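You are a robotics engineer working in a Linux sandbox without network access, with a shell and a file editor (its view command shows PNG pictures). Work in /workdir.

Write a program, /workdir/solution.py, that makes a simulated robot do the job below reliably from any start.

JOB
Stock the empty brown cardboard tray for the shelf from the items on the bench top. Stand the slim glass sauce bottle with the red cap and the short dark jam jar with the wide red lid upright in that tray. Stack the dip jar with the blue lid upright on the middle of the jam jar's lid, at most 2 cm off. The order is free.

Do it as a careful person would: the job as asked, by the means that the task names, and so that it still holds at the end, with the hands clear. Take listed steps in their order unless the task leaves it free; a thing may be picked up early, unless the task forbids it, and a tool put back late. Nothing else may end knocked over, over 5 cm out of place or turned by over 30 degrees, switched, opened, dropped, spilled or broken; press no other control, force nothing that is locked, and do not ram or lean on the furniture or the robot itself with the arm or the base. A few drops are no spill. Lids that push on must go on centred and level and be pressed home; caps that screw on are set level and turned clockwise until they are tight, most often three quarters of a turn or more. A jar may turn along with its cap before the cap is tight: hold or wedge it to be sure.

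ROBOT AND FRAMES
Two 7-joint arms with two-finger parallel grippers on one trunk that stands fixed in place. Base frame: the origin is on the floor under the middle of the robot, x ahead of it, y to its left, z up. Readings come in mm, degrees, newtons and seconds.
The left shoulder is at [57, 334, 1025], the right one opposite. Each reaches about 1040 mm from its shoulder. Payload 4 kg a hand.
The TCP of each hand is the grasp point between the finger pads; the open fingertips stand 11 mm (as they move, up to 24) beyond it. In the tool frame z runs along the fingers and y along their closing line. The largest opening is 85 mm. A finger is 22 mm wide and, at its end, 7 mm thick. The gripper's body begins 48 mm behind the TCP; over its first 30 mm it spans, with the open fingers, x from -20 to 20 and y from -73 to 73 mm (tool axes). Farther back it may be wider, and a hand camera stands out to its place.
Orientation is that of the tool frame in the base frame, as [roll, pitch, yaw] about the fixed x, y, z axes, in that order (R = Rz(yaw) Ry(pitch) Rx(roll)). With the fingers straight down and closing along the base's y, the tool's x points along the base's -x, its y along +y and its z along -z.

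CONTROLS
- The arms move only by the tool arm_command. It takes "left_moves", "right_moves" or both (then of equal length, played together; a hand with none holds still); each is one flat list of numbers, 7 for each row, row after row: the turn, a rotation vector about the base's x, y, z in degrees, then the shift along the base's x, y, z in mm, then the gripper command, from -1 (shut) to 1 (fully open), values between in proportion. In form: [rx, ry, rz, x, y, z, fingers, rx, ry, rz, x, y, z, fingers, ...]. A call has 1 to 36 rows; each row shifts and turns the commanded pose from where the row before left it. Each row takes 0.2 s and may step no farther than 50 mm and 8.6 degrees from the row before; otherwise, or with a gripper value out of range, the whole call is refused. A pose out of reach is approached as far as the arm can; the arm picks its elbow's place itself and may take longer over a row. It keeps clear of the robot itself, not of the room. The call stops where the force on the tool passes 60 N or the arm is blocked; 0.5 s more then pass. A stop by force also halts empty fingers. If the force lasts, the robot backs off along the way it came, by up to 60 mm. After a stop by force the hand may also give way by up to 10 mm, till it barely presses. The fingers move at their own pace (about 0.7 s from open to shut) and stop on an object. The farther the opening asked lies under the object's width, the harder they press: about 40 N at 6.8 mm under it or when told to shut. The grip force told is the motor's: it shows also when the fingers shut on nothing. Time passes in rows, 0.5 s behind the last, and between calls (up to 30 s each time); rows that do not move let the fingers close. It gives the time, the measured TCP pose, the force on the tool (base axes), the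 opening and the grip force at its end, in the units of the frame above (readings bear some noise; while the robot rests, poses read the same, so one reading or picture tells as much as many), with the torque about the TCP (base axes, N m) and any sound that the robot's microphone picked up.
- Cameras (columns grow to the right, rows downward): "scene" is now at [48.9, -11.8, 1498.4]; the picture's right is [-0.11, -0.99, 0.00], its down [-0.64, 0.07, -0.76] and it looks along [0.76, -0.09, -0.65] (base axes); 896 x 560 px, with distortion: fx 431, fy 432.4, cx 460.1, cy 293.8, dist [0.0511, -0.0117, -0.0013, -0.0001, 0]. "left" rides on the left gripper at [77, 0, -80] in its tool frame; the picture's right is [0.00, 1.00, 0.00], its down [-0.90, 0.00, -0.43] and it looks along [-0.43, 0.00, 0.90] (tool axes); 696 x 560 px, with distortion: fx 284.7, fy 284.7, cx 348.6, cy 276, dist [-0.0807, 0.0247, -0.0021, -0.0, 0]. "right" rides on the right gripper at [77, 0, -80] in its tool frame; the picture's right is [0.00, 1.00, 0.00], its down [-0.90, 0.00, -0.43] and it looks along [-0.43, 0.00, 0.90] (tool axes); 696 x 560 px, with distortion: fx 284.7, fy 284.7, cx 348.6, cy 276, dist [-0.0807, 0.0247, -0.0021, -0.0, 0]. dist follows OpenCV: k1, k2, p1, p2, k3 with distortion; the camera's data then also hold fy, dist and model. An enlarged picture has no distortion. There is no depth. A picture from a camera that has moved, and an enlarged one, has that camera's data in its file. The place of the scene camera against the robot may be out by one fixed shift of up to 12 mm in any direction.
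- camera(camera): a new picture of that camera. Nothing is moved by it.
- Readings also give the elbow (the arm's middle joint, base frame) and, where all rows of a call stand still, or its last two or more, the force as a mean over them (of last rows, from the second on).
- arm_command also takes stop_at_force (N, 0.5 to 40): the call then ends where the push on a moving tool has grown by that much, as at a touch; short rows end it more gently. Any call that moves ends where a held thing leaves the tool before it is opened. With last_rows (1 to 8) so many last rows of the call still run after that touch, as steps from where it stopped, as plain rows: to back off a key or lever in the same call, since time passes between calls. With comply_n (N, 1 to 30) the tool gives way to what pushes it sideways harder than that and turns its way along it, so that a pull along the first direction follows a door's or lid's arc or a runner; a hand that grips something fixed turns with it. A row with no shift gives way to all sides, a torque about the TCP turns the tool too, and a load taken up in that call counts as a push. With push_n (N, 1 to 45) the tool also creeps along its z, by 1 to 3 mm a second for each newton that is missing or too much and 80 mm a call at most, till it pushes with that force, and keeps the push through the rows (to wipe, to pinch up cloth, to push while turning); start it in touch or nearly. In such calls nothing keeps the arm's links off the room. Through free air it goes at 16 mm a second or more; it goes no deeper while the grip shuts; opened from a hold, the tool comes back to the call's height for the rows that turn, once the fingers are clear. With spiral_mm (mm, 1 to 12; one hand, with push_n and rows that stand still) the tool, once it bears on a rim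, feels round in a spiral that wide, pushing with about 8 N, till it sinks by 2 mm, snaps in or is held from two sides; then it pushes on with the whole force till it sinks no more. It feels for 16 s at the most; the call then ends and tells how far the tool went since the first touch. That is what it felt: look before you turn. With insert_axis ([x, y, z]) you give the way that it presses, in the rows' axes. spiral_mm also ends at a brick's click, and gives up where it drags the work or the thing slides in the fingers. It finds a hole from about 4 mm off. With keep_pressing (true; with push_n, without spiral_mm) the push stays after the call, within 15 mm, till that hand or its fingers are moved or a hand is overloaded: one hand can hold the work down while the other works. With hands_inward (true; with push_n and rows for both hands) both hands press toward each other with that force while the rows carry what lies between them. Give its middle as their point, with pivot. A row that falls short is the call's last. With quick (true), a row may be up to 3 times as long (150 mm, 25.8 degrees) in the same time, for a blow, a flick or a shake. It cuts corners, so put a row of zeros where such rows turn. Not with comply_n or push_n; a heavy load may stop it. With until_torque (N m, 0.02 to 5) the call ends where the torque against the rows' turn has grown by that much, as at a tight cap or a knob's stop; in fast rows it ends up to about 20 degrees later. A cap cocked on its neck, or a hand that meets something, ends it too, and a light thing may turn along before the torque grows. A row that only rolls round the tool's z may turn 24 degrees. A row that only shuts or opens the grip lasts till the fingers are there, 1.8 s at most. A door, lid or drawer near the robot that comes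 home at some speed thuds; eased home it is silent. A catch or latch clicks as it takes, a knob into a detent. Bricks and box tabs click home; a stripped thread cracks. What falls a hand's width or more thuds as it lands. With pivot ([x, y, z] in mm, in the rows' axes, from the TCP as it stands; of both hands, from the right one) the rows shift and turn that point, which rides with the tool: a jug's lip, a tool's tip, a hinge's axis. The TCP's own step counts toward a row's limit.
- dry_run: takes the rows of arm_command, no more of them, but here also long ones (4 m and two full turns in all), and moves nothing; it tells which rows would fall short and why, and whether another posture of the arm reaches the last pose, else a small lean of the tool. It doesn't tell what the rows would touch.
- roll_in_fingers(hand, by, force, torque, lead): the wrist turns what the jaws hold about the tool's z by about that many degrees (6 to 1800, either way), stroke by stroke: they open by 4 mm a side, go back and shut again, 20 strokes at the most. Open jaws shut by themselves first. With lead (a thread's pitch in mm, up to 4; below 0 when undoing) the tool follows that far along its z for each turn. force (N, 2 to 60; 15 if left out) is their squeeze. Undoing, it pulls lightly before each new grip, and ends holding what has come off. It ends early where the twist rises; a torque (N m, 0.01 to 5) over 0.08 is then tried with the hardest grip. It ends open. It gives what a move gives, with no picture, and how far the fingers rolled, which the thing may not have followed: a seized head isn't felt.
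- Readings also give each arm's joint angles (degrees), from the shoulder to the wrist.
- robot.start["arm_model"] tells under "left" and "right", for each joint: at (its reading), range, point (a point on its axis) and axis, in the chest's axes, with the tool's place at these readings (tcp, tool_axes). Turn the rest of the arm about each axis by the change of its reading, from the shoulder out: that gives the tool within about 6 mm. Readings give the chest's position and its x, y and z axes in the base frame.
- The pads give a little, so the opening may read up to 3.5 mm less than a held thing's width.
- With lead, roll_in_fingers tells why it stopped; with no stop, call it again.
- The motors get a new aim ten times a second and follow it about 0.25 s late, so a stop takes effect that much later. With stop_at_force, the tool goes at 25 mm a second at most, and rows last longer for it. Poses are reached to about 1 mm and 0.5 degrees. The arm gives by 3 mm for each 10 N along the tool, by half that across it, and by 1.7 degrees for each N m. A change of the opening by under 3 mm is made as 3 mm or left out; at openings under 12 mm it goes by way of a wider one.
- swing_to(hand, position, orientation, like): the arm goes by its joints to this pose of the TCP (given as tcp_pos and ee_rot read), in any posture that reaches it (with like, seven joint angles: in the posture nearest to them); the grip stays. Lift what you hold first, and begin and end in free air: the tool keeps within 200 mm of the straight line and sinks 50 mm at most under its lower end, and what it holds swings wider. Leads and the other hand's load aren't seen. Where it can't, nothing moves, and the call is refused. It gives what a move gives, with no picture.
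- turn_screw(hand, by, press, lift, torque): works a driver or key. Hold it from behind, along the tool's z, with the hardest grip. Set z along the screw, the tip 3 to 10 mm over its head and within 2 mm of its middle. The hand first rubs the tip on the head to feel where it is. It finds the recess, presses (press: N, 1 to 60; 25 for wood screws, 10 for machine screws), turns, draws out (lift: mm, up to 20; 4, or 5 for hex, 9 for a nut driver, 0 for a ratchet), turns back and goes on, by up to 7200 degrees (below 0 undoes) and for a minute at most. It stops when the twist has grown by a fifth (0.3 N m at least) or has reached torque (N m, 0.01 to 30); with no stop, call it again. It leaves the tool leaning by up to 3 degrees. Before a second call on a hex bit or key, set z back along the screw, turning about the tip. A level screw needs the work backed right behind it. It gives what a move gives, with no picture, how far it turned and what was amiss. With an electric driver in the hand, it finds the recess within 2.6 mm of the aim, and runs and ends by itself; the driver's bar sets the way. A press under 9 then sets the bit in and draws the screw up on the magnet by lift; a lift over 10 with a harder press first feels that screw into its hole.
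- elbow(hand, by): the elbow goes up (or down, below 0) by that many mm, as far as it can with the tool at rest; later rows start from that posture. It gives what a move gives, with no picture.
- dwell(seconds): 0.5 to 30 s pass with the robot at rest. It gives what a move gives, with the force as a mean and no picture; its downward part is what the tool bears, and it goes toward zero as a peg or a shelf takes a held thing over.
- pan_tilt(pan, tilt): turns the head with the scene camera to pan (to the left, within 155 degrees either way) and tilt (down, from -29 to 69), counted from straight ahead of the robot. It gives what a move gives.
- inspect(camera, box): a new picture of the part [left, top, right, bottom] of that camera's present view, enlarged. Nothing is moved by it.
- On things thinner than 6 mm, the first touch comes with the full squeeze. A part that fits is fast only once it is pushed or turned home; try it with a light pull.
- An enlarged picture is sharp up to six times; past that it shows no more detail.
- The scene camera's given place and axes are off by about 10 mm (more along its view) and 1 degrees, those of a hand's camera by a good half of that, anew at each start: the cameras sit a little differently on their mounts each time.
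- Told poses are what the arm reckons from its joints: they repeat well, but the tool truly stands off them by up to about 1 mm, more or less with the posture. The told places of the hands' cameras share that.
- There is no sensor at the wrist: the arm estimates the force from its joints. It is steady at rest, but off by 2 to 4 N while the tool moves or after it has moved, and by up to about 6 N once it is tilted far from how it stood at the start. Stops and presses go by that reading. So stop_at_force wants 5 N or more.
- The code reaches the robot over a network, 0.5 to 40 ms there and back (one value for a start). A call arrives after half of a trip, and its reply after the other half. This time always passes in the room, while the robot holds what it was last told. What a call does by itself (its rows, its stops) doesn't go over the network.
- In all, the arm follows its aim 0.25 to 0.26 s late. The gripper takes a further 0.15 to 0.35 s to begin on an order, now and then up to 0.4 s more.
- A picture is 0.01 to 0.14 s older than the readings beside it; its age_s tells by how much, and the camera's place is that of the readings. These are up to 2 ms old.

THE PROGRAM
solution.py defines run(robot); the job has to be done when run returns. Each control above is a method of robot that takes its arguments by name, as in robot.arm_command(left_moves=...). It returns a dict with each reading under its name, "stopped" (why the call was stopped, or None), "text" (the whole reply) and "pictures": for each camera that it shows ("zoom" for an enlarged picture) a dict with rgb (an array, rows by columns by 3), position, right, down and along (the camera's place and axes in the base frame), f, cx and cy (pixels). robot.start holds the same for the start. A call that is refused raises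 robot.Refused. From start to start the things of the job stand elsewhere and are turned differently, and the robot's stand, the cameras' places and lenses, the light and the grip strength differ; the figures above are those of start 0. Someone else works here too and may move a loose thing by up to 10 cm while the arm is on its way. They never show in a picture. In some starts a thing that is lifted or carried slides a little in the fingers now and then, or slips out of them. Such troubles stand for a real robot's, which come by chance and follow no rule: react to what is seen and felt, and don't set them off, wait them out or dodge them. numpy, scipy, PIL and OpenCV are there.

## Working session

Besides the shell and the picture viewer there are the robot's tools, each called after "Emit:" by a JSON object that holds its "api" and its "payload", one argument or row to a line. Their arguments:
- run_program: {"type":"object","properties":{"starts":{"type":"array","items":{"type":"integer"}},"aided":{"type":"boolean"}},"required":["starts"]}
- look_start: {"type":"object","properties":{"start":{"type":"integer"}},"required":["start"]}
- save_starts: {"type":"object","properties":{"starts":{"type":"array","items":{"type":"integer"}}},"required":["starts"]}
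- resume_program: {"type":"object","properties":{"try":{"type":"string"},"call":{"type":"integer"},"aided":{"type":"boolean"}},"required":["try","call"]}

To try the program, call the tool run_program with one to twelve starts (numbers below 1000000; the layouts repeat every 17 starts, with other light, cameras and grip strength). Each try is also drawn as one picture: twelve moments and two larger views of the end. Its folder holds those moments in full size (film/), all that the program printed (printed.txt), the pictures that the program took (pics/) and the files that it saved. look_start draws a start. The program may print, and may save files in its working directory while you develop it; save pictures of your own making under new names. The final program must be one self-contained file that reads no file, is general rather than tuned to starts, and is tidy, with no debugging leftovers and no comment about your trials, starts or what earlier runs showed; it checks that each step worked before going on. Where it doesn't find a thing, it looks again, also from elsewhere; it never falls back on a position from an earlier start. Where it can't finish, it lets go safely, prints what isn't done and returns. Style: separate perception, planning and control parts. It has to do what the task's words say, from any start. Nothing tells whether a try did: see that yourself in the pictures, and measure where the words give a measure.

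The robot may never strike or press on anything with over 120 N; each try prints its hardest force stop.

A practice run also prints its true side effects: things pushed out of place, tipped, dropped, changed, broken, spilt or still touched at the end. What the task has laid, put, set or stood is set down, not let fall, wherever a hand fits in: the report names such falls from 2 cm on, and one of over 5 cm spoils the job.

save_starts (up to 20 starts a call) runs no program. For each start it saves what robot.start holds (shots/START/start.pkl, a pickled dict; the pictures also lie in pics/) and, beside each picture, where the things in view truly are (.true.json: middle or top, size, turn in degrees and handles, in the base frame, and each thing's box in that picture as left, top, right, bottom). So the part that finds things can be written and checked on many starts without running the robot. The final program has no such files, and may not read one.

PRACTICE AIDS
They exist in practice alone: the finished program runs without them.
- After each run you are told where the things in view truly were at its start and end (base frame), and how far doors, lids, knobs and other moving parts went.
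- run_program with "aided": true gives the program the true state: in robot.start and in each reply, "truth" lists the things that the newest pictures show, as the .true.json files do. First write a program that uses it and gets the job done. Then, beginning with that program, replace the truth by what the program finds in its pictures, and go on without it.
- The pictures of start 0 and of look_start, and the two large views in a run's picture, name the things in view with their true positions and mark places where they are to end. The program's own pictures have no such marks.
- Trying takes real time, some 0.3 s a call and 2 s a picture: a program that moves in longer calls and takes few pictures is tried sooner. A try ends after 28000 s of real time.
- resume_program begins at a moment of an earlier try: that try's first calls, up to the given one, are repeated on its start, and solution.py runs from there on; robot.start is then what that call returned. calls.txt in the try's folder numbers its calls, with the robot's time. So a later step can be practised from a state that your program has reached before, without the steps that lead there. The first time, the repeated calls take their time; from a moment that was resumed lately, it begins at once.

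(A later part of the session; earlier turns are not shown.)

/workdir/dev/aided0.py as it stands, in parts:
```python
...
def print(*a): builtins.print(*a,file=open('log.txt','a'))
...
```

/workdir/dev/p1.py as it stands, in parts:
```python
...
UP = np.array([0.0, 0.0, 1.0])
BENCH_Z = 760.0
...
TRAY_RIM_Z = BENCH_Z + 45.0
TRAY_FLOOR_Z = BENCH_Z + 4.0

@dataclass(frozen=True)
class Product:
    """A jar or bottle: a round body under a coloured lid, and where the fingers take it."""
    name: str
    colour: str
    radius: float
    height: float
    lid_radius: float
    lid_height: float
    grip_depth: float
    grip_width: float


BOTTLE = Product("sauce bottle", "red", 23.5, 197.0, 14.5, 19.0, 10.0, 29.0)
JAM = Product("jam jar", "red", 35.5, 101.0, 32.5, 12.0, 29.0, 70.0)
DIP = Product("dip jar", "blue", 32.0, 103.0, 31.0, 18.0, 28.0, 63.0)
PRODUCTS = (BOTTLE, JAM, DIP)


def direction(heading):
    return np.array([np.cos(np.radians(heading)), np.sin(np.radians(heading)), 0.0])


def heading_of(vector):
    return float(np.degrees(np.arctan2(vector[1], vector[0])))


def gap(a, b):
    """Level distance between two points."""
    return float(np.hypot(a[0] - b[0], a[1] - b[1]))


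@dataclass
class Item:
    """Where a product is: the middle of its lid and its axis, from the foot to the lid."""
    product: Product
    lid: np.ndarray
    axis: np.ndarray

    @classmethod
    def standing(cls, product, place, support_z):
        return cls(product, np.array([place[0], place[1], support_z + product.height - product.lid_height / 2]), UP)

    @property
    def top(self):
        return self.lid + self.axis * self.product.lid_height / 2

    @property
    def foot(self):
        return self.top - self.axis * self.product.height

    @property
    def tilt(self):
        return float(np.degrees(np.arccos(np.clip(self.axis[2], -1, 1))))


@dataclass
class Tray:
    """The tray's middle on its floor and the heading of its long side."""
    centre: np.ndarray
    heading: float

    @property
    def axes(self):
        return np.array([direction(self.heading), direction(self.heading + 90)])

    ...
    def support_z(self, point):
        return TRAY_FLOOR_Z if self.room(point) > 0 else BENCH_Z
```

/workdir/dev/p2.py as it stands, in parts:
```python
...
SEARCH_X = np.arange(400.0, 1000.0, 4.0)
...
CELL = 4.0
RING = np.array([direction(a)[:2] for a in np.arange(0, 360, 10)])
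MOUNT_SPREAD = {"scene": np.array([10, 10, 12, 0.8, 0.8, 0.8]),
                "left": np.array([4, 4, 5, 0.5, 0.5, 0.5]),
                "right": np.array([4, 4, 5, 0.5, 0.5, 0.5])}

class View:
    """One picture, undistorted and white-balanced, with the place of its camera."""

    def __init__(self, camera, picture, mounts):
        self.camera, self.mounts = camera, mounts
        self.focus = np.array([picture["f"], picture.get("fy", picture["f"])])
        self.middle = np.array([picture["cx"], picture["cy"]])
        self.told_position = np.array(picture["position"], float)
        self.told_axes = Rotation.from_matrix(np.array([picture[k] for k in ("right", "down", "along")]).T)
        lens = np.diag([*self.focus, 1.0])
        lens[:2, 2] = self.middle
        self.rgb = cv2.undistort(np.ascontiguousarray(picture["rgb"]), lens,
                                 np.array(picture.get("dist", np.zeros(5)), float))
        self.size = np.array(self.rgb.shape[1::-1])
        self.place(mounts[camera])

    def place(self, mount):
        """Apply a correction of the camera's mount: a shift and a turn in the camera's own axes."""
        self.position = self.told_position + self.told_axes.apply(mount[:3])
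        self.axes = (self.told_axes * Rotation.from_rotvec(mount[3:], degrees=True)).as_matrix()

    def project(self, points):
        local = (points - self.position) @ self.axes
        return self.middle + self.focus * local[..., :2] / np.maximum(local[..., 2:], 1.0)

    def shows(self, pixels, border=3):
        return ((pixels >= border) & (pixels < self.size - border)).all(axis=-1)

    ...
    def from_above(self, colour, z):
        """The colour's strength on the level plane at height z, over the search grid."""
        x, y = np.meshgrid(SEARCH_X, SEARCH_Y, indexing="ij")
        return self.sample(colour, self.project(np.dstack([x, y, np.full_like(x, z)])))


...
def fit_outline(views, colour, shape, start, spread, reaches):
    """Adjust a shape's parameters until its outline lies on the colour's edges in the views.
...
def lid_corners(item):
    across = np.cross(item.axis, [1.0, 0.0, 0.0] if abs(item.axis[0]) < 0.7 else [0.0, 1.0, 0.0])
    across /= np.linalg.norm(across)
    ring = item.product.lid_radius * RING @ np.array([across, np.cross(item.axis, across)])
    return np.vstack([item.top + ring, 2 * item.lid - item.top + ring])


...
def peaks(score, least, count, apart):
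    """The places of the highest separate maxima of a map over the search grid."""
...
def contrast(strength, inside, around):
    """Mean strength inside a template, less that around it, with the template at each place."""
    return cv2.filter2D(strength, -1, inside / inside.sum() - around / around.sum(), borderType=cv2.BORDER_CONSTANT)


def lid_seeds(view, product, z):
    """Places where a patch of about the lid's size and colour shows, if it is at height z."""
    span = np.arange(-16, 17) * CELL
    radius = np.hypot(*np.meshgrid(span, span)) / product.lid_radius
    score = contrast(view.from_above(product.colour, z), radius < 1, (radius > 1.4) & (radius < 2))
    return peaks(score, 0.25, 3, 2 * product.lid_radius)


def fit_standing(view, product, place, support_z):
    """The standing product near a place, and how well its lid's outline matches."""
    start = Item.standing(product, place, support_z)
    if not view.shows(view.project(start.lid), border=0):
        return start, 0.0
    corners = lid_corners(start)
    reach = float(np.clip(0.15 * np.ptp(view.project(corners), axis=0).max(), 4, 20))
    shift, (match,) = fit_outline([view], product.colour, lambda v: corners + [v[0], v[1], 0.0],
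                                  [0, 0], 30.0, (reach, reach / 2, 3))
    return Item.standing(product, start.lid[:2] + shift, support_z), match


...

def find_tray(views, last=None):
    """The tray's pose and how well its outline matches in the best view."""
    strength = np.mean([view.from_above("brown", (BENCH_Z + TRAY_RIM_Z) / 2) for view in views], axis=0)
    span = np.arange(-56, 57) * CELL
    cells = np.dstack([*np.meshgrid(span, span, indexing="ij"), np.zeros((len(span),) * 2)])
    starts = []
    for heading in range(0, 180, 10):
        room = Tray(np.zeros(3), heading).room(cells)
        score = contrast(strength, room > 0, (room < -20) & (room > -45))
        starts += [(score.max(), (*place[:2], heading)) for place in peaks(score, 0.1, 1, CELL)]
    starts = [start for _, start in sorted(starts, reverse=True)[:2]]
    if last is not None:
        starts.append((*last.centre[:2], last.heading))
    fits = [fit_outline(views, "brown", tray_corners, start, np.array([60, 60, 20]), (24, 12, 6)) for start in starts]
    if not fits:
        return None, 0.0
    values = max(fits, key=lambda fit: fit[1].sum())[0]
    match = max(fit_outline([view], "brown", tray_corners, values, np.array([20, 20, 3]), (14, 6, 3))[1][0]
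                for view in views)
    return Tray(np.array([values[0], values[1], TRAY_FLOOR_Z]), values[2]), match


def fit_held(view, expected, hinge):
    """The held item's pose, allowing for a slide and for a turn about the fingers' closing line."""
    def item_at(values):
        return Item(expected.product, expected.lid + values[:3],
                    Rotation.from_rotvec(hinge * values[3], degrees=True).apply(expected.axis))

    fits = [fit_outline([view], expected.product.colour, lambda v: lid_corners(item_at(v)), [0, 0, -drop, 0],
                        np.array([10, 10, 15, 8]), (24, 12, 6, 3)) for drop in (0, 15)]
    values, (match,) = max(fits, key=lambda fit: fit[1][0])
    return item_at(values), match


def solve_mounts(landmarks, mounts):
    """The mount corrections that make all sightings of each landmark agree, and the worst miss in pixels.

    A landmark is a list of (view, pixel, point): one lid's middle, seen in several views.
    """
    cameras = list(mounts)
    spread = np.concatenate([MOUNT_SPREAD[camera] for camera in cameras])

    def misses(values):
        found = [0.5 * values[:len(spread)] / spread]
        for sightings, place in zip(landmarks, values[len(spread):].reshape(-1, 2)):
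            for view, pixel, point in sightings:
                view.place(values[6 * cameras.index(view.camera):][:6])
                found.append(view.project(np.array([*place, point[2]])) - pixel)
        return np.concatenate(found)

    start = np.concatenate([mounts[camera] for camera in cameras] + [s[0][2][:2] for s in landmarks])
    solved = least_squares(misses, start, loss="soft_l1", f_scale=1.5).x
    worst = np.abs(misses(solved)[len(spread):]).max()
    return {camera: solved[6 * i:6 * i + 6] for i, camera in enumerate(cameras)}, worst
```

```bash
cd /workdir/dev; cat > t2.py <<'E'
import pickle,glob,sys,time
exec(open('/workdir/dev/p1.py').read()+open('/workdir/dev/p2.py').read())
TN={BOTTLE:'red chilli sauce bottle',JAM:'small jam jar',DIP:'mint dip jar'}
np.set_printoptions(precision=1,suppress=True,linewidth=200)
def fit3(view,it):
    c=lid_corners(it)-it.lid; reach=float(np.clip(0.2*np.ptp(view.project(c+it.lid),axis=0).max(),4,24))
    v,(m,)=fit_outline([view],it.product.colour,lambda v:it.lid+[v[0],v[1],0]+c*(1+v[2]),[0,0,0],np.array([30,30,.08]),(reach,reach/2,3,3))
    return it.lid+[v[0],v[1],0],1+v[2],m,np.ptp(view.project(c+it.lid),axis=0).mean()/2
for f in sorted(glob.glob('/workdir/runs/00[45]_*/log.pkl')):
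    L=pickle.load(open(f,'rb')); M={c:np.zeros(6) for c in MOUNT_SPREAD}; O={c:[] for c in M}
    for e in L:
        if e['tag'] in('above',): continue
        v=View(e['cam'],e['pic'],M)
        for p in PRODUCTS:
            if e['held']==p.name.split()[0] or (e['held']=='bottle' and p is BOTTLE): continue
            t=e['truth'].get(TN[p]); 
            if not t: continue
            it=Item.standing(p,t['centre'],t['foot_top_z'][0])
            if not v.shows(v.project(it.lid),20): continue
            sd=[s for s in lid_seeds(v,p,it.lid[2]) if gap(s,it.lid)<(70 if v.camera=='scene' else 25)]
            if not sd: continue
            lid,sc,m,rp=fit3(v,Item.standing(p,sd[0],t['foot_top_z'][0]))
            if m>.8 and abs(sc-1)<.2: O[v.camera].append((v,v.project(lid),np.linalg.norm(lid-v.position)/sc,it.lid,rp,p))
    for c in O:
        def res(x):
            r=[]
            for v,px,rg,pt,rp,p in O[c]:
                v.place(x[:6]); r.append([*(v.project(pt)-px),(np.linalg.norm(pt-v.position)/rg-1)*rp])
            return np.array(r)
        x=least_squares(lambda x:np.r_[res(x).ravel(),.2*x/MOUNT_SPREAD[c]],np.zeros(6),loss='soft_l1').x; r=res(x)
        if c!='left' or 1: print(f[22:-8],c[0],len(r),x[:3],np.round(x[3:],2).tolist(),'rms',np.sqrt((r**2).mean(0)),'size',[round(float(np.median([a[2] for a,o in zip(r,O[c]) if o[5] is p] or [0])),1) for p in PRODUCTS])
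E
python3 t2.py
```

```text
t0 s 15 [-3.7  1.8 21. ] [0.0, 1.25, -0.02] rms [0.1 0.3 0.3] size [0.2, -0.5, 0.2]
t0 l 9 [ 1.5 -4.2 -4. ] [0.05, -0.0, 0.07] rms [1.  0.3 0.3] size [0.0, -0.3, 0.0]
t0 r 25 [-0.8  2.2 -2.3] [-0.13, 0.15, 0.02] rms [0.6 0.6 0.8] size [0.7, -0.5, 0.6]
t1 s 16 [ 0.1 -0.4 -7.4] [-0.13, -0.24, 0.16] rms [0.2 0.2 0.3] size [0.1, -0.5, 0.1]
t1 l 9 [-3.5  3.4  3.3] [-0.89, -0.35, -0.25] rms [1.1 0.6 0.4] size [0.0, -0.4, 0.0]
t1 r 13 [ -1.2   1.9 -10.1] [-0.32, 0.16, -0.1] rms [0.5 0.4 0.4] size [0.1, 0.0, -0.4]
t10 s 16 [ 7.7 19.1 -2. ] [0.99, -0.73, 0.7] rms [0.2 0.1 0.3] size [0.1, -0.5, 0.3]
t10 l 9 [-10.   -4.8 -19. ] [0.32, 0.27, -0.48] rms [0.7 0.4 0.4] size [0.0, -0.2, 0.0]
t10 r 23 [ -6.1  -3.9 -15.9] [-0.6, 0.06, -0.3] rms [0.5 0.5 0.6] size [0.5, -1.0, -0.3]
t11 s 15 [ 4.6  7.  10. ] [-0.52, -0.24, -0.46] rms [0.1 0.2 0.5] size [0.4, -0.5, 0.6]
t11 l 9 [-1.4  2.4 -0.2] [0.01, -0.25, 0.14] rms [1.  0.8 0.4] size [0.0, -0.4, 0.0]
t11 r 16 [-2.9 -1.   2.8] [-0.08, 0.47, -0.7] rms [0.5 0.5 0.6] size [0.2, -1.1, -0.4]
t12 s 15 [14.4 -8.   6.7] [0.25, -0.44, 1.14] rms [0.1 0.2 0.3] size [0.2, -0.5, 0.3]
t12 l 9 [0.2 1.6 5.8] [-0.18, 0.41, 0.48] rms [0.6 0.3 0.3] size [0.0, -0.1, 0.0]
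t12 r 17 [ 5.7  2.2 -3.8] [0.01, 0.08, -0.45] rms [0.4 0.6 0.4] size [0.3, 0.1, -0.3]
t2 s 15 [4.8 7.7 4.3] [-0.45, -0.1, -0.01] rms [0.2 0.2 0.4] size [0.1, -0.7, 0.0]
t2 l 9 [ 6.5  0.3 -9.6] [0.05, -0.11, 0.42] rms [1.1 0.3 0.4] size [0.0, -0.2, 0.0]
t2 r 17 [ 6.9  8.3 -4. ] [0.23, -0.22, 0.37] rms [0.9 0.4 0.6] size [0.3, -1.1, -0.5]
t3 s 15 [ 7.4 -0.2  6.4] [0.3, -0.46, -1.03] rms [0.1 0.2 0.4] size [0.4, -0.5, 0.4]
t3 l 8 [-3.6  0.8  7.8] [0.13, 0.0, -0.04] rms [0.8 0.3 0.5] size [0.0, -0.5, 0.0]
t3 r 19 [ 1.4  0.1 -1.3] [0.3, 0.31, 0.14] rms [0.8 0.6 0.7] size [0.5, -0.7, 0.2]
t4 s 15 [-5.6  3.5 22.6] [-1.3, -0.22, -0.2] rms [0.2 0.2 0.4] size [0.3, -0.5, 0.3]
t4 l 7 [ 1.2  2.6 -5.3] [-0.09, 0.15, 0.24] rms [1.3 1.1 0.4] size [0.0, -0.4, 0.0]
t4 r 18 [-5.1  9.9  8.2] [-0.48, 0.24, 0.29] rms [0.6 0.7 0.4] size [0.3, 0.0, 0.0]
t5 s 15 [-5.5  7.9  6.2] [0.63, -0.53, -0.53] rms [0.1 0.3 0.3] size [0.3, -0.5, 0.2]
t5 l 8 [  4.2   0.5 -11.4] [0.01, -0.53, -0.31] rms [0.9 0.4 0.6] size [0.0, -0.5, 0.0]
t5 r 17 [-4.2 -1.9 -3.7] [-0.13, 0.58, 0.01] rms [0.5 0.3 0.6] size [0.4, 0.1, -0.1]
t6 s 15 [-11.6   8.7  13.4] [-1.6, -0.01, -0.33] rms [0.1 0.3 0.4] size [0.3, -0.5, 0.2]
t6 l 8 [ 2.   1.2 -0.3] [-0.18, 0.08, 0.22] rms [0.5 0.4 0.3] size [0.0, -0.2, 0.0]
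t6 r 22 [-1.   2.1 -9.5] [-0.39, -0.13, -0.01] rms [0.7 0.3 0.5] size [0.4, -0.8, -0.2]
t7 s 15 [0.1 1.9 5.5] [0.54, -0.12, 0.88] rms [0.3 0.1 0.4] size [0.3, -0.6, 0.4]
t7 l 8 [ 1.2 -6.6  4. ] [-0.85, -0.05, 0.21] rms [0.8 0.5 0.3] size [0.0, -0.3, 0.0]
t7 r 21 [ 1.2 -0.8 10.8] [0.06, 0.25, 0.23] rms [0.6 0.6 0.5] size [0.5, 0.0, -0.0]
t8 s 16 [-11.    0.1  -6.8] [0.73, -0.94, -0.19] rms [0.2 0.2 0.3] size [0.3, -0.4, 0.1]
t8 l 8 [ 3.8 -0.7  2.7] [-0.45, 0.03, 0.14] rms [0.8 0.7 0.3] size [0.0, -0.2, 0.0]
t8 r 20 [-2.2 -0.7 -4.8] [0.12, 0.03, 0.21] rms [0.5 0.4 0.5] size [0.5, 0.2, 0.2]
t9 s 16 [ -0.6   0.2 -12.7] [0.5, -0.68, -0.93] rms [0.1 0.2 0.4] size [0.3, -0.6, 0.4]
t9 l 8 [ 3.3  3.  12.4] [0.47, -0.51, 0.35] rms [0.5 0.2 0.5] size [0.0, -0.4, 0.0]
t9 r 24 [ -0.3   0.4 -10.8] [0.46, 0.29, 0.1] rms [0.6 0.4 0.4] size [0.2, -1.0, -0.0]
```

```bash
cd /workdir/dev; python3 - <<'E'
import re
s=open('p1.py').read()
s=s.replace('''    axis: np.ndarray

    @classmethod''','''    axis: np.ndarray
    doubt: float = 0.0

    @classmethod''')
s=s.replace('''    def standing(cls, product, place, support_z):
        return cls(product, np.array([place[0], place[1], support_z + product.height - product.lid_height / 2]), UP)
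''','''    def standing(cls, product, place, support_z, doubt=0.0):
        lid_z = support_z + product.height - product.lid_height / 2
        return cls(product, np.array([place[0], place[1], lid_z]), UP, doubt)
''')
s=s.replace('''        return float(np.degrees(np.arccos(np.clip(self.axis[2], -1, 1))))
''','''        return float(np.degrees(np.arccos(np.clip(self.axis[2], -1, 1))))

    def seen_from(self, pose):
        """The item in the frame of a tool at that pose."""
        back = pose.rotation.inv()
        return Item(self.product, back.apply(self.lid - pose.position), back.apply(self.axis))

    def carried_to(self, pose):
        """An item given in the tool's frame, with the tool at that pose."""
        return Item(self.product, pose.position + pose.rotation.apply(self.lid), pose.rotation.apply(self.axis))
''')
s=s.replace('''@dataclass
class Item:''','''class Setback(Exception):
    """A step did not work; the robot has to look again before it goes on."""


@dataclass
class Pose:
    """The tool centre point and the tool's orientation."""
    position: np.ndarray
    rotation: Rotation

    @classmethod
    def of(cls, position, heading, lean):
        """Fingers leaning from straight down toward the heading, closing level, with the camera on top."""
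        return cls(np.array(position, float), Rotation.from_euler("ZYX", [heading, -lean, 180], degrees=True))

    @property
    def heading(self):
        return heading_of(np.cross(UP, self.rotation.apply([0.0, 1.0, 0.0])))

    def shifted(self, shift):
        return Pose(self.position + shift, self.rotation)

    def at_height(self, z):
        return self.shifted(UP * (z - self.position[2]))

    def rolled(self, angle):
        return Pose(self.position, self.rotation * Rotation.from_euler("z", angle, degrees=True))

    def toward(self, other, share):
        turn = (other.rotation * self.rotation.inv()).as_rotvec()
        return Pose(self.position + share * (other.position - self.position),
                    Rotation.from_rotvec(share * turn) * self.rotation)


@dataclass
class Item:''')
s=s.replace('''        return TRAY_FLOOR_Z if self.room(point) > 0 else BENCH_Z
''','''        return TRAY_FLOOR_Z if self.room(point) > 0 else BENCH_Z


class Bench:
    """What is known of the bench: the tray, the items that are not in a hand, and its front edge."""

    def __init__(self):
        self.tray = None
        self.items = {}
        self.edge_x = None

    def others(self, *products):
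        return [item for product, item in self.items.items() if product not in products]
''')
s=s.replace("12.0, 29.0, 70.0)","12.0, 31.0, 69.5)").replace("18.0, 28.0, 63.0)","18.0, 31.0, 63.0)")
open('p1.py','w').write(s)

s=open('p2.py').read()
a=s.index('MOUNT_SPREAD = '); b=s.index('class View:')
s=s[:a]+'''MOUNT_SPREAD = {"scene": np.array([9, 9, 13, 0.8, 0.8, 0.8]),
                "left": np.array([4.5, 4.5, 9, 0.4, 0.4, 0.4]),
                "right": np.array([4.5, 4.5, 9, 0.4, 0.4, 0.4])}


'''+s[b:]
s=s.replace('''    def __init__(self, camera, picture, mounts):
        self.camera, self.mounts = camera, mounts
''','''    def __init__(self, camera, picture, mount, slack):
        self.camera = camera
        self.slack = slack
''').replace("self.place(mounts[camera])","self.place(mount)")
s=s.replace('''with the place of its camera."""''','''with its camera's place, which is known to within slack."""''')
s=s.replace('''    def shows(self''','''    def range_to(self, point):
        return float(np.linalg.norm(point - self.position))

    def shows(self''')
a=s.index('def fit_standing'); b=s.index('def find_tray')
s=s[:a]+'''@dataclass
class Sighting:
    """A lid found in one view: its middle in the picture, its range by its size, and the outline's match."""
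    view: View
    item: Item
    pixel: np.ndarray
    range: float
    match: float


def sight_standing(view, start):
    """Fit the lid of a standing item near a guess; None where no lid of that size is there."""
    if not view.shows(view.project(start.lid), border=0):
        return None
    corners = lid_corners(start) - start.lid
    distance = view.range_to(start.lid)
    radius = view.focus[0] * start.product.lid_radius / distance
    reach = float(np.clip(0.4 * radius, 4, 24))
    size_slack = view.slack / distance + 1.0 / radius
    (dx, dy, growth), (match,) = fit_outline(
        [view], start.product.colour, lambda v: start.lid + [v[0], v[1], 0.0] + corners * (1 + v[2]),
        [0, 0, 0], np.array([30, 30, size_slack / 2]), (reach, reach / 2, 3))
    if match < 0.4 or abs(growth) > size_slack:
        return None
    lid = start.lid + [dx, dy, 0.0]
    item = Item(start.product, lid, UP, view.slack * (0.1 + distance / 1000) / match ** 2)
    return Sighting(view, item, view.project(lid), view.range_to(lid) / (1 + growth), match)


def find_standing(views, product, support_z, last=None, held=None):
    """The best set of sightings, one a view at the most, that agree on where the product stands.

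    support_z gives the height of the surface at a place; the lid of a held item is left out.
    """
    sightings = []
    for view in views:
        seeds = lid_seeds(view, product, Item.standing(product, UP, support_z(UP)).lid[2])
        if last is not None and all(gap(seed, last.lid) > 4 for seed in seeds):
            seeds.append(last.lid)
        sightings += [sight_standing(view, Item.standing(product, seed, support_z(seed))) for seed in seeds]
    sightings = sorted((s for s in sightings if s and not (held and covers(held, s))), key=lambda s: s.match)
    groups = [list({s.view: s for s in sightings
                    if gap(s.item.lid, anchor.item.lid) < 10 + 2 * (s.item.doubt + anchor.item.doubt)}.values())
              for anchor in sightings]
    return max(groups, key=evidence, default=[])


def covers(item, sighting):
    """Whether the sighting lies on that item's lid."""
    view = sighting.view
    radius = view.focus[0] * item.product.lid_radius / view.range_to(item.lid)
    return np.linalg.norm(view.project(item.lid) - sighting.pixel) < radius


def evidence(sightings):
    return sum(sighting.match ** 2 for sighting in sightings)


def merge(sightings):
    weights = np.array([sighting.item.doubt ** -2.0 for sighting in sightings])
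    lid = np.average([sighting.item.lid for sighting in sightings], axis=0, weights=weights ** 2)
    return Item(sightings[0].item.product, lid, UP, float(weights.max() ** -0.5))


'''+s[b:]
a=s.index('def find_tray'); b=s.index('def fit_held')
s=s[:a]+'''def find_tray(views, last=None):
    """The tray as the views show it, or None."""
    span = np.arange(-56, 57) * CELL
    cells = np.dstack([*np.meshgrid(span, span, indexing="ij"), np.zeros((len(span),) * 2)])
    strength = np.max([view.from_above("brown", (BENCH_Z + TRAY_RIM_Z) / 2) for view in views], axis=0)
    ranked = []
    for heading in range(0, 180, 10):
        room = Tray(np.zeros(3), heading).room(cells)
        score = contrast(strength, room > 0, (room < -25) & (room > -50))
        ranked += [(score.max(), (*place[:2], heading)) for place in peaks(score, 0.2, 1, CELL)]
    starts = [start for _, start in sorted(ranked, reverse=True)[:2]]
    if last is not None:
        starts.append((*last.centre[:2], last.heading))
    best, best_evidence = None, 0.4
    for start in starts:
        fits = [fit_outline([view], "brown", tray_corners, start, np.array([40, 40, 10]), (24, 16, 8, 4))
                for view in views]
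        matches = np.array([match for _, (match,) in fits])
        if (matches ** 2).sum() > best_evidence:
            x, y, heading = np.average([values for values, _ in fits], axis=0,
                                       weights=matches ** 4 / [view.slack ** 2 for view in views])
            best, best_evidence = Tray(np.array([x, y, TRAY_FLOOR_Z]), heading), (matches ** 2).sum()
    return best


def find_edge(views):
    """How far ahead the bench's red front edge runs, or None."""
    profile = np.mean([view.from_above("red", BENCH_Z).mean(axis=1) for view in views], axis=0)
    return float(SEARCH_X[profile.argmax()]) + 10 if profile.max() > 0.1 else None


'''+s[b:]
a=s.index('def solve_mounts')
s=s[:a]+'''def solve_mounts(landmarks, mounts):
    """The mount corrections that make the sightings of each landmark agree, and the worst miss in pixels."""
    cameras = list(mounts)
    spread = np.concatenate([MOUNT_SPREAD[camera] for camera in cameras])
    views = {sighting.view for sightings in landmarks for sighting in sightings}

    def misses(values):
        for view in views:
            view.place(values[6 * cameras.index(view.camera):][:6])
        found = [0.6 * values[:len(spread)] / spread]
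        for sightings, place in zip(landmarks, values[len(spread):].reshape(-1, 2)):
            for s in sightings:
                lid = np.array([*place, s.item.lid[2]])
                radius = s.view.focus[0] * s.item.product.lid_radius / s.range
                found += [s.view.project(lid) - s.pixel, [radius * (s.view.range_to(lid) / s.range - 1)]]
        return np.concatenate(found)

    start = np.concatenate([mounts[camera] for camera in cameras] + [merge(s).lid[:2] for s in landmarks])
    solved = least_squares(misses, start, loss="soft_l1", f_scale=2.0, max_nfev=40).x
    worst = np.abs(misses(solved)[len(spread):]).max()
    return {camera: solved[6 * i:6 * i + 6] for i, camera in enumerate(cameras)}, worst


class Eyes:
    """Takes the pictures, calibrates the cameras on the lids that they see, and keeps the bench up to date."""

    def __init__(self, robot):
        self.robot = robot
        self.bench = Bench()
        self.mounts = {camera: np.zeros(6) for camera in MOUNT_SPREAD}
        self.calibrated = set()
        self.landmarks = []

    def look(self, camera):
        picture = self.robot.camera(camera=camera)["pictures"][camera]
        slack = 7.0 if camera in self.calibrated else 28.0
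        return View(camera, picture, self.mounts[camera], slack * (1.6 if camera == "scene" else 1.0))

    def look_round(self):
        return [self.look(camera) for camera in self.mounts]

    def sight(self, views, product, held=None):
        """Sightings of the product standing on the bench, in the tray or, for the dip jar, on the jam jar."""
        bench = self.bench
        supports = [bench.tray.support_z if bench.tray else lambda place: BENCH_Z]
        if product is DIP:
            supports.append(lambda place: supports[0](place) + JAM.height)
        return max((find_standing(views, product, support, bench.items.get(product), held) for support in supports),
                   key=evidence)

    def update(self, views, held=None):
        """Bring the bench up to date from the views; returns the sightings of each product that was seen."""
        bench = self.bench
        bench.tray = find_tray(views, bench.tray) or bench.tray
        seen = {}
        for product in PRODUCTS:
            sightings = [] if held and product is held.product else self.sight(views, product, held)
            if not sightings:
                continue
            new, old = merge(sightings), bench.items.get(product)
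            jump = np.linalg.norm(new.lid - old.lid) if old else np.inf
            if jump > 20 and evidence(sightings) < 0.7:
                continue
            if old is None or new.doubt < 1.2 * old.doubt or jump > new.doubt + old.doubt:
                bench.items[product] = new
            seen[product] = sightings
        return seen

    def calibrate(self, views):
        """Refine the mounts on views of a bench that stood still; False where they don't agree."""
        fresh = [[s for s in self.sight(views, product) if s.match > 0.75] for product in PRODUCTS]
        fresh = [sightings for sightings in fresh if len(sightings) > 1]
        if not fresh:
            return False
        mounts, worst = solve_mounts(self.landmarks + fresh, self.mounts)
        if worst < 3.5:
            self.landmarks += fresh
            self.mounts = mounts
        for view in views:
            view.place(self.mounts[view.camera])
        return worst < 3.5

'''
open('p2.py','w').write(s)
E
cat > t1.py <<'E'
import pickle,glob,sys,time
exec(open('/workdir/dev/p1.py').read()+open('/workdir/dev/p2.py').read())
TN={BOTTLE:'red chilli sauce bottle',JAM:'small jam jar',DIP:'mint dip jar'}
np.set_printoptions(precision=1,suppress=True,linewidth=200)
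class R:
    def camera(s,camera): return {'pictures':{camera:s.pic}}
for f in sorted(glob.glob('/workdir/runs/00[45]_*/log.pkl')):
    L=pickle.load(open(f,'rb')); r=R(); E=Eyes(r)
    def V(*I):
        o=[]
        for i in I: r.pic=L[i]['pic']; o.append(E.look(L[i]['cam']))
        return o
    tr=lambda i,p:np.array(L[i]['truth'][TN[p]]['centre'][:2])
    def err(i,p,seen): return f" {E.bench.items[p].lid[:2]-tr(i,p)}" if p in seen else ' none'
    def one(i,p):
        g=E.sight(V(i),p); return f"{g[0].item.lid[:2]-tr(i,p)}{g[0].match:.2f}" if g else 'none'
    t=time.time(); vs=V(0,1,2); seen=E.update(vs); dt=time.time()-t; T=L[2]['truth']['delivery tray']
    terr=lambda:f"tray{E.bench.tray.centre[:2]-T['top'][:2]} {(E.bench.tray.heading-T['yaw']+90)%180-90:.1f}"
    s=f"{f[22:-8]} {terr()} e{find_edge(vs)}"+''.join(err(2,p,seen)+str(len(seen.get(p,[]))) for p in PRODUCTS)
    ok=[E.calibrate(vs)]; ok+=[E.calibrate(V(3,4,5,6,7))]; E.calibrated.add('right'); s+=' |'+one(4,BOTTLE)+one(28,DIP)
    ok+=[E.calibrate(V(15,16,17,18,19))]; E.calibrated.add('left'); s+=one(16,JAM)+one(20,JAM)
    ok+=[E.calibrate(V(25,26))]; E.calibrated.add('scene'); E.update(V(25,26)); s+=' |'+one(25,JAM)+one(34,JAM)+one(36,DIP)+one(36,JAM)+terr()
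    print(s,all(ok),f'{dt:.1f} {time.time()-t:.1f}s')
E
python3 t1.py
```

```text
t0 tray[-2.   9.3] 0.7 e506.0 [ 2.5 -1.2]2 [-6.4  2.8]2 [ 1.8 -0.9]2 |[-0.1  0.4]0.94[ 0.2 -0. ]1.00[-3.9  3.7]1.00[-3.9  3.2]0.98 |[0. 1.]1.00[-0.8  0.8]0.69[-2.  -1.1]1.00[-0.  1.]0.55tray[-1.7 -0. ] 0.8 False 0.4 2.6s
t1 tray[ 7.4 -7.6] 0.4 e566.0 [ 2.6 -2. ]1 [11.3 -6.1]2 [ 0.4 -2.8]2 |[-0.7 -0.5]1.00[-1.  -0.5]1.00[ 4.3 -2.9]1.00[ 3.3 -3.2]1.00 |[ 3.6 -1.6]1.00[ 2.4 -1.5]0.83[ 4.9 -2. ]1.00[ 3.9 -2. ]0.53tray[ 6.1 -3.7] 0.3 False 0.4 2.6s
t10 tray[ 2.8 -5.4] 1.0 e602.0 [-10.2  -6.2]2 [-22.6  -2. ]2 [ -9.9 -10.2]2 |[-0.3 -0.1]0.88[-0.5 -0.5]1.00[-3.7 -8.6]1.00[-2.7 -9.4]0.86 |[-5.3 -4.6]1.00[-6.6 -4.7]0.91[-4.  -4.2]1.00[-3.4 -3.9]0.52tray[-4.2 -8.4] 0.5 False 0.5 3.3s
t11 tray[12.7  0.3] -0.2 e518.0 [ 29.6 -11. ]1 [ 3.  -2.4]2 [ 2.  -1.5]2 |[-0.7  0.5]1.00[-0.5  0.1]1.00[ 2.5 -0.3]1.00[ 2.2 -0.6]0.88 |[4.2 2. ]1.00[3.4 1.9]0.70[2.5 1.4]1.00[5.1 2. ]0.48tray[3.7 0.3] 0.0 False 0.4 2.6s
t12 tray[-4.9  3.3] 0.3 e486.0 [-0.1  3.8]2 [4.1 0.6]2 [1.8 5.7]2 |[-0.7  1.3]1.00[-0.3  1.1]1.00[-1.3  0.7]0.95[-1.7 -0.1]0.97 |[1.7 1.9]0.98[0.6 1.6]0.69[-1.1  1.4]1.00[1.6 2. ]0.52tray[1.2 1.2] 0.0 False 0.5 3.1s
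t2 tray[15.8  5.2] -0.2 e566.0 [3.4 8.1]2 [-5.  9.]2 [4.6 3.3]2 |[-1.3 -0. ]1.00[-1.2 -0.1]1.00[0.2 3.9]1.00[0.5 3.9]0.83 |[0.6 3.6]1.00[-2.  3.]0.78[0.1 2.2]0.97[1. 4.]0.50tray[0.5 2.4] 0.1 False 0.5 3.2s
t3 tray[-1.  -4.3] -0.6 e514.0 [-1.7  3.1]2 [ 3.7 -5.3]2 [-3.3  2.6]2 |[-1.  -0.7]0.95[-1.  -0.8]1.00[-0.5 -3.1]1.00[ 2.2 -2.9]0.47 |[ 3.2 -0.5]1.00[ 2.  -0.8]0.72[ 1.4 -2. ]1.00[ 3.2 -0.5]0.48tray[ 2.1 -1.6] -0.3 False 0.5 2.9s
t4 tray[19.4  0.4] 0.6 e578.0 [ 45.  -30.9]1 [1.4 3.4]2 [15.3 -3.2]2 |[-0.3 -0.7]1.00[-0.5  0. ]1.00[3.  3.3]0.84[2.9 2.6]0.77 |[3.1 0.9]1.00[1.8 1.2]0.77[2.6 0.3]1.00[4.8 1.5]0.47tray[2.3 1.7] 0.4 False 0.4 2.6s
t5 tray[-1.2 -8.3] -0.5 e514.0 [ -4.1 -16.8]1 [-5.6  2.1]2 [-2.6 -1.6]2 |[-0.3 -0.6]0.97[-0.4 -0.7]1.00[1.6 3.1]1.00[2.2 3.2]0.80 |[3.6 0.3]1.00[1.2 1. ]0.73[ 1.1 -0.5]1.00[2.2 0.8]0.48tray[ 2.7 -0.4] 0.0 False 0.5 2.9s
t6 tray[10.5 -6.1] 1.1 e546.0 [ 0.7 -1.9]2 [3.8 2.3]2 [ 3.8 -6.1]2 |[-1.   0.2]1.00[-0.8 -0.3]1.00[2.2 1. ]0.98[2.  1.2]1.00 |[ 4.8 -2. ]1.00[ 3.6 -2. ]0.70[ 2.3 -3.6]1.00[ 5.6 -2.2]0.48tray[ 5.1 -1.7] 0.5 False 0.4 2.9s
t7 tray[-1.6  0.9] 0.8 e614.0 [5.2 1.4]2 [ 0.5 -1.5]2 [7.3 1.9]2 |[-1.1  0.1]0.92[-0.9  0. ]1.00[-5.   1.5]0.98[-6.6  1.7]1.00 |[-3.5  1.8]1.00[-4.8  2. ]0.83[-4.   2.5]1.00[-2.6  2.1]0.52tray[-1.4  1.3] 0.3 False 0.4 3.0s
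t8 tray[-5.  -6.2] 0.4 e594.0 [-4.9 -5.4]2 [4.7 0.6]2 [-4.4 -0.6]2 |[0.6 0.7]0.94[0.8 0.2]1.00[-2.   2.3]1.00[-2.8  2.2]0.94 |[ 3.  -2.6]1.00[ 0.8 -2.3]0.78[-0.6 -3.2]1.00[ 3.6 -2.4]0.50tray[ 2.9 -4.1] 0.1 False 0.4 2.9s
t9 tray[-0.8 -8.1] -0.5 e562.0 [-4.2 -0. ]2 [ 9.6 -5.6]2 [-5.6  3.8]2 |[-0.8  0.2]0.97[-0.8  0.2]1.00none[-0.3  6.7]0.52 |[3.3 0.1]1.00[ 1.5 -0.2]0.75[ 1.2 -0.2]1.00[ 4.  -0.1]0.52tray[ 3.4 -0.4] 0.1 False 0.4 2.9s
```

```bash
cd /workdir/dev; cat > t3.py <<'E'
exec(open('t1.py').read().split("for f in")[0])
for f in ['/workdir/runs/005_start9/log.pkl','/workdir/runs/005_start1/log.pkl']:
    L=pickle.load(open(f,'rb')); r=R(); E=Eyes(r)
    def V(*I):
        o=[]
        for i in I: r.pic=L[i]['pic']; o.append(E.look(L[i]['cam']))
        return o
    E.update(V(0,1,2))
    vs=V(15,16,17,18,19)
    print(L[15]['truth'][TN[JAM]]['centre'],L[15]['truth'][TN[BOTTLE]]['centre'])
    for p in PRODUCTS:
        for s in E.sight(vs,p): print(p.name,vs.index(s.view),s.item.lid,s.pixel,round(s.range,1),round(s.view.range_to(s.item.lid),1),s.match)
E
python3 t3.py
```

```text
[738.0, 212.0, 809.0] [745.0, -89.0, 861.0]
sauce bottle 0 [740.5 210.6 947.5] [351.9 334.1] 170.6 192.3 0.40625
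sauce bottle 2 [738.5 249.5 947.5] [278.2 303.1] 89.8 95.0 0.828125
sauce bottle 3 [728.2 177.4 947.5] [420.6 303.8] 90.9 97.9 0.84375
sauce bottle 1 [754.7 209.5 947.5] [344.1 346.9] 70.9 61.3 0.984375
sauce bottle 4 [750.8 211.  947.5] [346.3 335.4] 93.3 111.6 1.0
jam jar 1 [736.9 214.2 855. ] [343.7 352.3] 143.8 155.6 0.984375
jam jar 3 [736.4 210.5 855. ] [416.4 308. ] 186.4 196.4 1.0
jam jar 0 [736.8 213.4 855. ] [348.5 326.5] 273.4 284.7 1.0
jam jar 2 [734.9 215.5 855. ] [281.9 307.1] 182.7 193.6 1.0
jam jar 4 [736.8 213.5 855. ] [346.3 338.4] 194.2 205.2 1.0
[683.0, 387.0, 809.0] [756.0, -24.0, 861.0]
sauce bottle 0 [696.1 379.7 947.5] [361.9 319.1] 169.3 192.1 0.40625
sauce bottle 2 [679.5 424.5 947.5] [291.4 293.4] 98.7 96.0 0.796875
sauce bottle 3 [682.9 347.8 947.5] [426.5 294.8] 94.7 95.3 0.875
sauce bottle 1 [702.4 387.7 947.5] [358.1 336.8] 74.7 60.8 1.0
sauce bottle 4 [699.  386.1 947.5] [354.9 325.1] 97.1 111.0 1.0
jam jar 2 [688.7 391.3 855. ] [292.4 298.1] 192.3 194.6 1.0
jam jar 3 [682.7 378.  855. ] [423.1 298.3] 194.9 192.6 0.96875
jam jar 0 [690.  382.7 855. ] [353.8 318.8] 282.9 284.6 1.0
jam jar 1 [688.2 383.3 855. ] [359.  340.8] 152.3 154.4 1.0
jam jar 4 [689.  382.9 855. ] [355.4 327.2] 202.4 204.1 1.0
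```

```bash
cd /workdir/dev; python3 - <<'E'
s=open('p2.py').read()
s=s.replace("size_slack = view.slack / distance + 1.0 / radius","size_slack = min(view.slack / distance, 0.2) + 1.0 / radius")
a=s.index('def find_standing'); b=s.index('def covers')
s=s[:a]+'''def sight_candidates(view, product, support_z, last):
    """All that looks like the product standing in a view; support_z gives the surface's height at a place."""
    seeds = lid_seeds(view, product, Item.standing(product, UP, support_z(UP)).lid[2])
    if last is not None and all(gap(seed, last.lid) > 4 for seed in seeds):
        seeds.append(last.lid)
    sightings = [sight_standing(view, Item.standing(product, seed, support_z(seed))) for seed in seeds]
    return [sighting for sighting in sightings if sighting]


def agree(a, b):
    """Whether two estimates of an item can be the same place."""
    return np.linalg.norm(a.lid - b.lid) < min(10 + 2 * (a.doubt + b.doubt), 80)


def best_group(sightings, last):
    """The most convincing sightings that agree on a place, one a view at the most, and their score."""
    sightings = sorted(sightings, key=lambda s: s.match)
    scored = []
    for anchor in sightings:
        group = list({s.view: s for s in sightings if agree(s.item, anchor.item)}.values())
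        scored.append((group, evidence(group) + 0.5 * bool(last and agree(anchor.item, last))))
    return max(scored, key=lambda pair: pair[1], default=([], 0.0))


'''+s[b:]
s=s.replace('''    return np.linalg.norm(view.project(item.lid) - sighting.pixel) < radius
''','''    same_colour = item.product.colour == sighting.item.product.colour
    return same_colour and np.linalg.norm(view.project(item.lid) - sighting.pixel) < 0.8 * radius
''')
a=s.index('    def sight(self'); b=s.index('        mounts, worst = solve_mounts')
s=s[:a]+'''    def sight(self, views, held=None):
        """The sightings of each product that stands on the bench, in the tray or on the jam jar.

        The clearest product is taken first, so that no lid is counted as two things.
        """
        bench = self.bench
        ground = bench.tray.support_z if bench.tray else lambda place: BENCH_Z
        pools = {}
        for product in PRODUCTS:
            if held and product is held.product:
                continue
            supports = [ground, lambda place: ground(place) + JAM.height] if product is DIP else [ground]
            pools[product] = [s for view in views for support in supports
                              for s in sight_candidates(view, product, support, bench.items.get(product))
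                              if not (held and covers(held, s))]
        seen = {}
        while any(pools.values()):
            groups = {product: best_group(pool, bench.items.get(product)) for product, pool in pools.items()}
            product = max(groups, key=lambda p: groups[p][1])
            seen[product] = taken = groups[product][0]
            pools = {p: [s for s in pool if not any(t.view is s.view and covers(t.item, s) for t in taken)]
                     for p, pool in pools.items() if p is not product}
        return seen

    def update(self, views, held=None):
        """Bring the bench up to date from the views; returns the sightings of each product that was seen."""
        bench = self.bench
        bench.tray = find_tray(views, bench.tray) or bench.tray
        seen = {}
        for product, sightings in self.sight(views, held).items():
            new, old = merge(sightings), bench.items.get(product)
            if evidence(sightings) < 0.7 and not (old and agree(new, old)):
                continue
            if old is None or new.doubt < 1.2 * old.doubt or np.linalg.norm(new.lid - old.lid) > new.doubt + old.doubt:
                bench.items[product] = new
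            seen[product] = sightings
        return seen

    def calibrate(self, views):
        """Refine the mounts on views of a bench that stood still; False where they don't agree."""
        fresh = [[s for s in sightings if s.match > 0.75] for sightings in self.sight(views).values()]
        fresh = [sightings for sightings in fresh if len(sightings) > 1]
        if not fresh:
            return False
'''+s[b:]
open('p2.py','w').write(s)
s=open('t1.py').read()
s=s.replace("g=E.sight(V(i),p);","g=E.sight(V(i)).get(p);").replace("ok+=[E.calibrate(V(15,","E.update(V(13,14)); ok+=[E.calibrate(V(15,")
open('t1.py','w').write(s)
E
python3 t1.py | sed 's/^\(t[0-9]*\)[^|]*|/\1 /'
```

```text
t0 [-0.1  0.4]0.94[ 0.2 -0. ]1.00[-1.4 -0.2]1.00[-1.6 -0.7]1.00 |[ 1.  -1.3]1.00[-0.  -1.5]0.69[-1.8 -3.5]1.00[ 0.6 -1.2]0.53tray[-0.4 -2.5] 0.8 True 0.5 3.8s
t1 [-0.7 -0.5]1.00[-1.  -0.5]1.00[-1.9  0.2]1.00[-2.4 -0.3]1.00 |[-0.1 -0.6]1.00[-1.2 -0.4]0.83[ 1.9 -1. ]1.00[ 0.3 -1. ]0.53tray[ 1.6 -2.7] 0.5 True 0.4 3.4s
t10 [-0.3 -0.1]0.88[-0.5 -0.4]1.00[-0.8  0.2]1.00[-0.9 -0.8]0.86 |[-0.  -1.5]1.00[-1.9 -1.6]0.91[ 1.7 -1.2]1.00[ 0.9 -0.7]0.52tray[-0.3 -3.6] -0.1 True 0.5 4.1s
t11 [-0.7  0.5]1.00[-0.5  0.1]1.00[-0.5 -1.5]1.00[-0.7 -1.8]0.89 |[ 2.  -1.3]1.00[ 1.4 -1. ]0.70[-0.4 -1.8]1.00[ 2.8 -1.1]0.48tray[ 1.7 -2.7] 0.3 True 0.4 3.4s
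t12 [-0.7  1.3]1.00[-0.3  1.1]1.00[-0.9 -0.4]0.95[-0.9 -1. ]0.97 |[1.5 0.4]0.98[0.4 0.4]0.69[-1.5  0.3]1.00[1.4 0.9]0.52tray[ 1.2 -0.4] 0.1 True 0.5 3.8s
t2 [-1.3 -0. ]1.00[-1.2 -0.1]1.00[-1.6 -0.4]1.00[-1.6 -0.6]0.83 |[0.5 0.5]1.00[-2.   0.1]0.78[-0.5 -0.8]0.97[1.2 1. ]0.50tray[ 0.6 -0.3] 0.1 True 0.4 3.9s
t3 [-1.  -0.7]0.95[-1.  -0.8]1.00[-1.6  0.3]1.00[-1.7 -0. ]0.98 |[ 0.2 -0.1]1.00[-0.8 -0.5]0.72[-1.1 -1.4]1.00[ 0.4 -0.2]0.48tray[-0.9 -1.5] -0.1 True 0.4 3.6s
t4 [-0.3 -0.7]1.00[-0.5  0. ]1.00[-2.5 -0.9]0.84[-2.5 -1.4]0.80 |[-0.2 -1.1]1.00[-1.4 -0.8]0.75[-1.5 -1.2]1.00[ 1.3 -0.7]0.47tray[-0.3 -1.9] 0.6 False 0.4 3.6s
t5 [-0.3 -0.6]0.97[-0.4 -0.7]1.00[-1.6  0.5]1.00[-1.3  0.4]0.80 |[ 1.2 -1.6]1.00[-1.1 -1.1]0.75[-1.3 -2.5]1.00[ 0.1 -1.4]0.48tray[ 0.8 -2.2] 0.2 True 0.5 3.7s
t6 [-1.   0.2]1.00[-0.8 -0.3]1.00[-0.8 -0.6]1.00[-0.5 -0.5]1.00 |[ 2.3 -3.2]1.00[ 1.3 -2.9]0.70[-0.4 -4.2]1.00[ 3.3 -3.3]0.48tray[ 3.  -3.4] 0.6 False 0.4 3.4s
t7 [-1.1  0.1]0.92[-0.9  0. ]1.00[-1.6 -0.2]0.98[-2.5  0. ]0.98 |[ 2.9 -3.1]1.00[ 1.3 -3. ]0.83[ 1.2 -2.8]1.00[ 3.8 -2.9]0.52tray[ 4.8 -2.9] 0.1 True 0.5 3.9s
t8 [0.6 0.7]0.94[0.8 0.2]1.00[-1.6 -0.1]1.00[-1.9 -0.5]0.95 |[ 1.2 -2. ]1.00[-0.9 -1.7]0.78[-2.2 -2.6]1.00[ 1.7 -1.8]0.50tray[ 0.7 -3.5] 0.3 False 0.4 3.6s
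t9 [-0.8  0.2]0.97[-0.8  0.2]1.00[-0.7  0.2]0.98[-0.9  0.1]0.88 |[ 1.2 -1.2]1.00[-0.5 -1.4]0.75[-1.2 -1.1]1.00[ 2.4 -1.4]0.50tray[ 2.1 -1.6] 0.2 True 0.5 3.8s
```

```bash
cd /workdir/dev; cat > t3.py <<'E'
src=open('t1.py').read().replace("runs/00[45]_*/","runs/005_start[468]/").replace("for f in sorted","""
_sm=solve_mounts
def solve_mounts(L,M):
    m,w=_sm(L,M)
    if w>2.5:
        print('worst',w)
        for g in L:
            pts=[]
            for s in g:
                v=s.view; d=v.axes@np.r_[(s.pixel-v.middle)/v.focus,1]; pts.append(v.position+d*(s.item.lid[2]-v.position[2])/d[2])
            c=np.average(pts,axis=0,weights=[s.range**-2 for s in g])
            for s in g:
                e=s.view.project(c)-s.pixel; z=s.view.focus[0]*s.item.product.lid_radius/s.range*(s.view.range_to(c)/s.range-1)
                if max(abs(e).max(),abs(z))>2: print('  ',s.item.product.name,s.view.camera,s.pixel,round(s.range),s.match,e,round(z,1))
    return m,w
for f in sorted""")
exec(src)
E
python3 t3.py | cut -c1-150
```

```text
t4 tray[19.4  0.4] 0.6 e578.0 [ 45.  -30.9]1 [1.4 3.4]2 [15.3 -3.2]2 |[-0.3 -0.7]1.00[-0.5  0. ]1.00[-2.5 -0.9]0.84[-2.5 -1.4]0.80 |[-0.2 -1.1]1.00[-1
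t6 tray[10.5 -6.1] 1.1 e546.0 [ 0.7 -1.9]2 [3.8 2.3]2 [ 3.8 -6.1]2 |[-1.   0.2]1.00[-0.8 -0.3]1.00[-0.8 -0.6]1.00[-0.5 -0.5]1.00 |[ 2.3 -3.2]1.00[ 1.3
t8 tray[-5.  -6.2] 0.4 e594.0 [-4.9 -5.4]2 [4.7 0.6]2 [-4.4 -0.6]2 |[0.6 0.7]0.94[0.8 0.2]1.00[-1.6 -0.1]1.00[-1.9 -0.5]0.95 |[ 1.2 -2. ]1.00[-0.9 -1.
```

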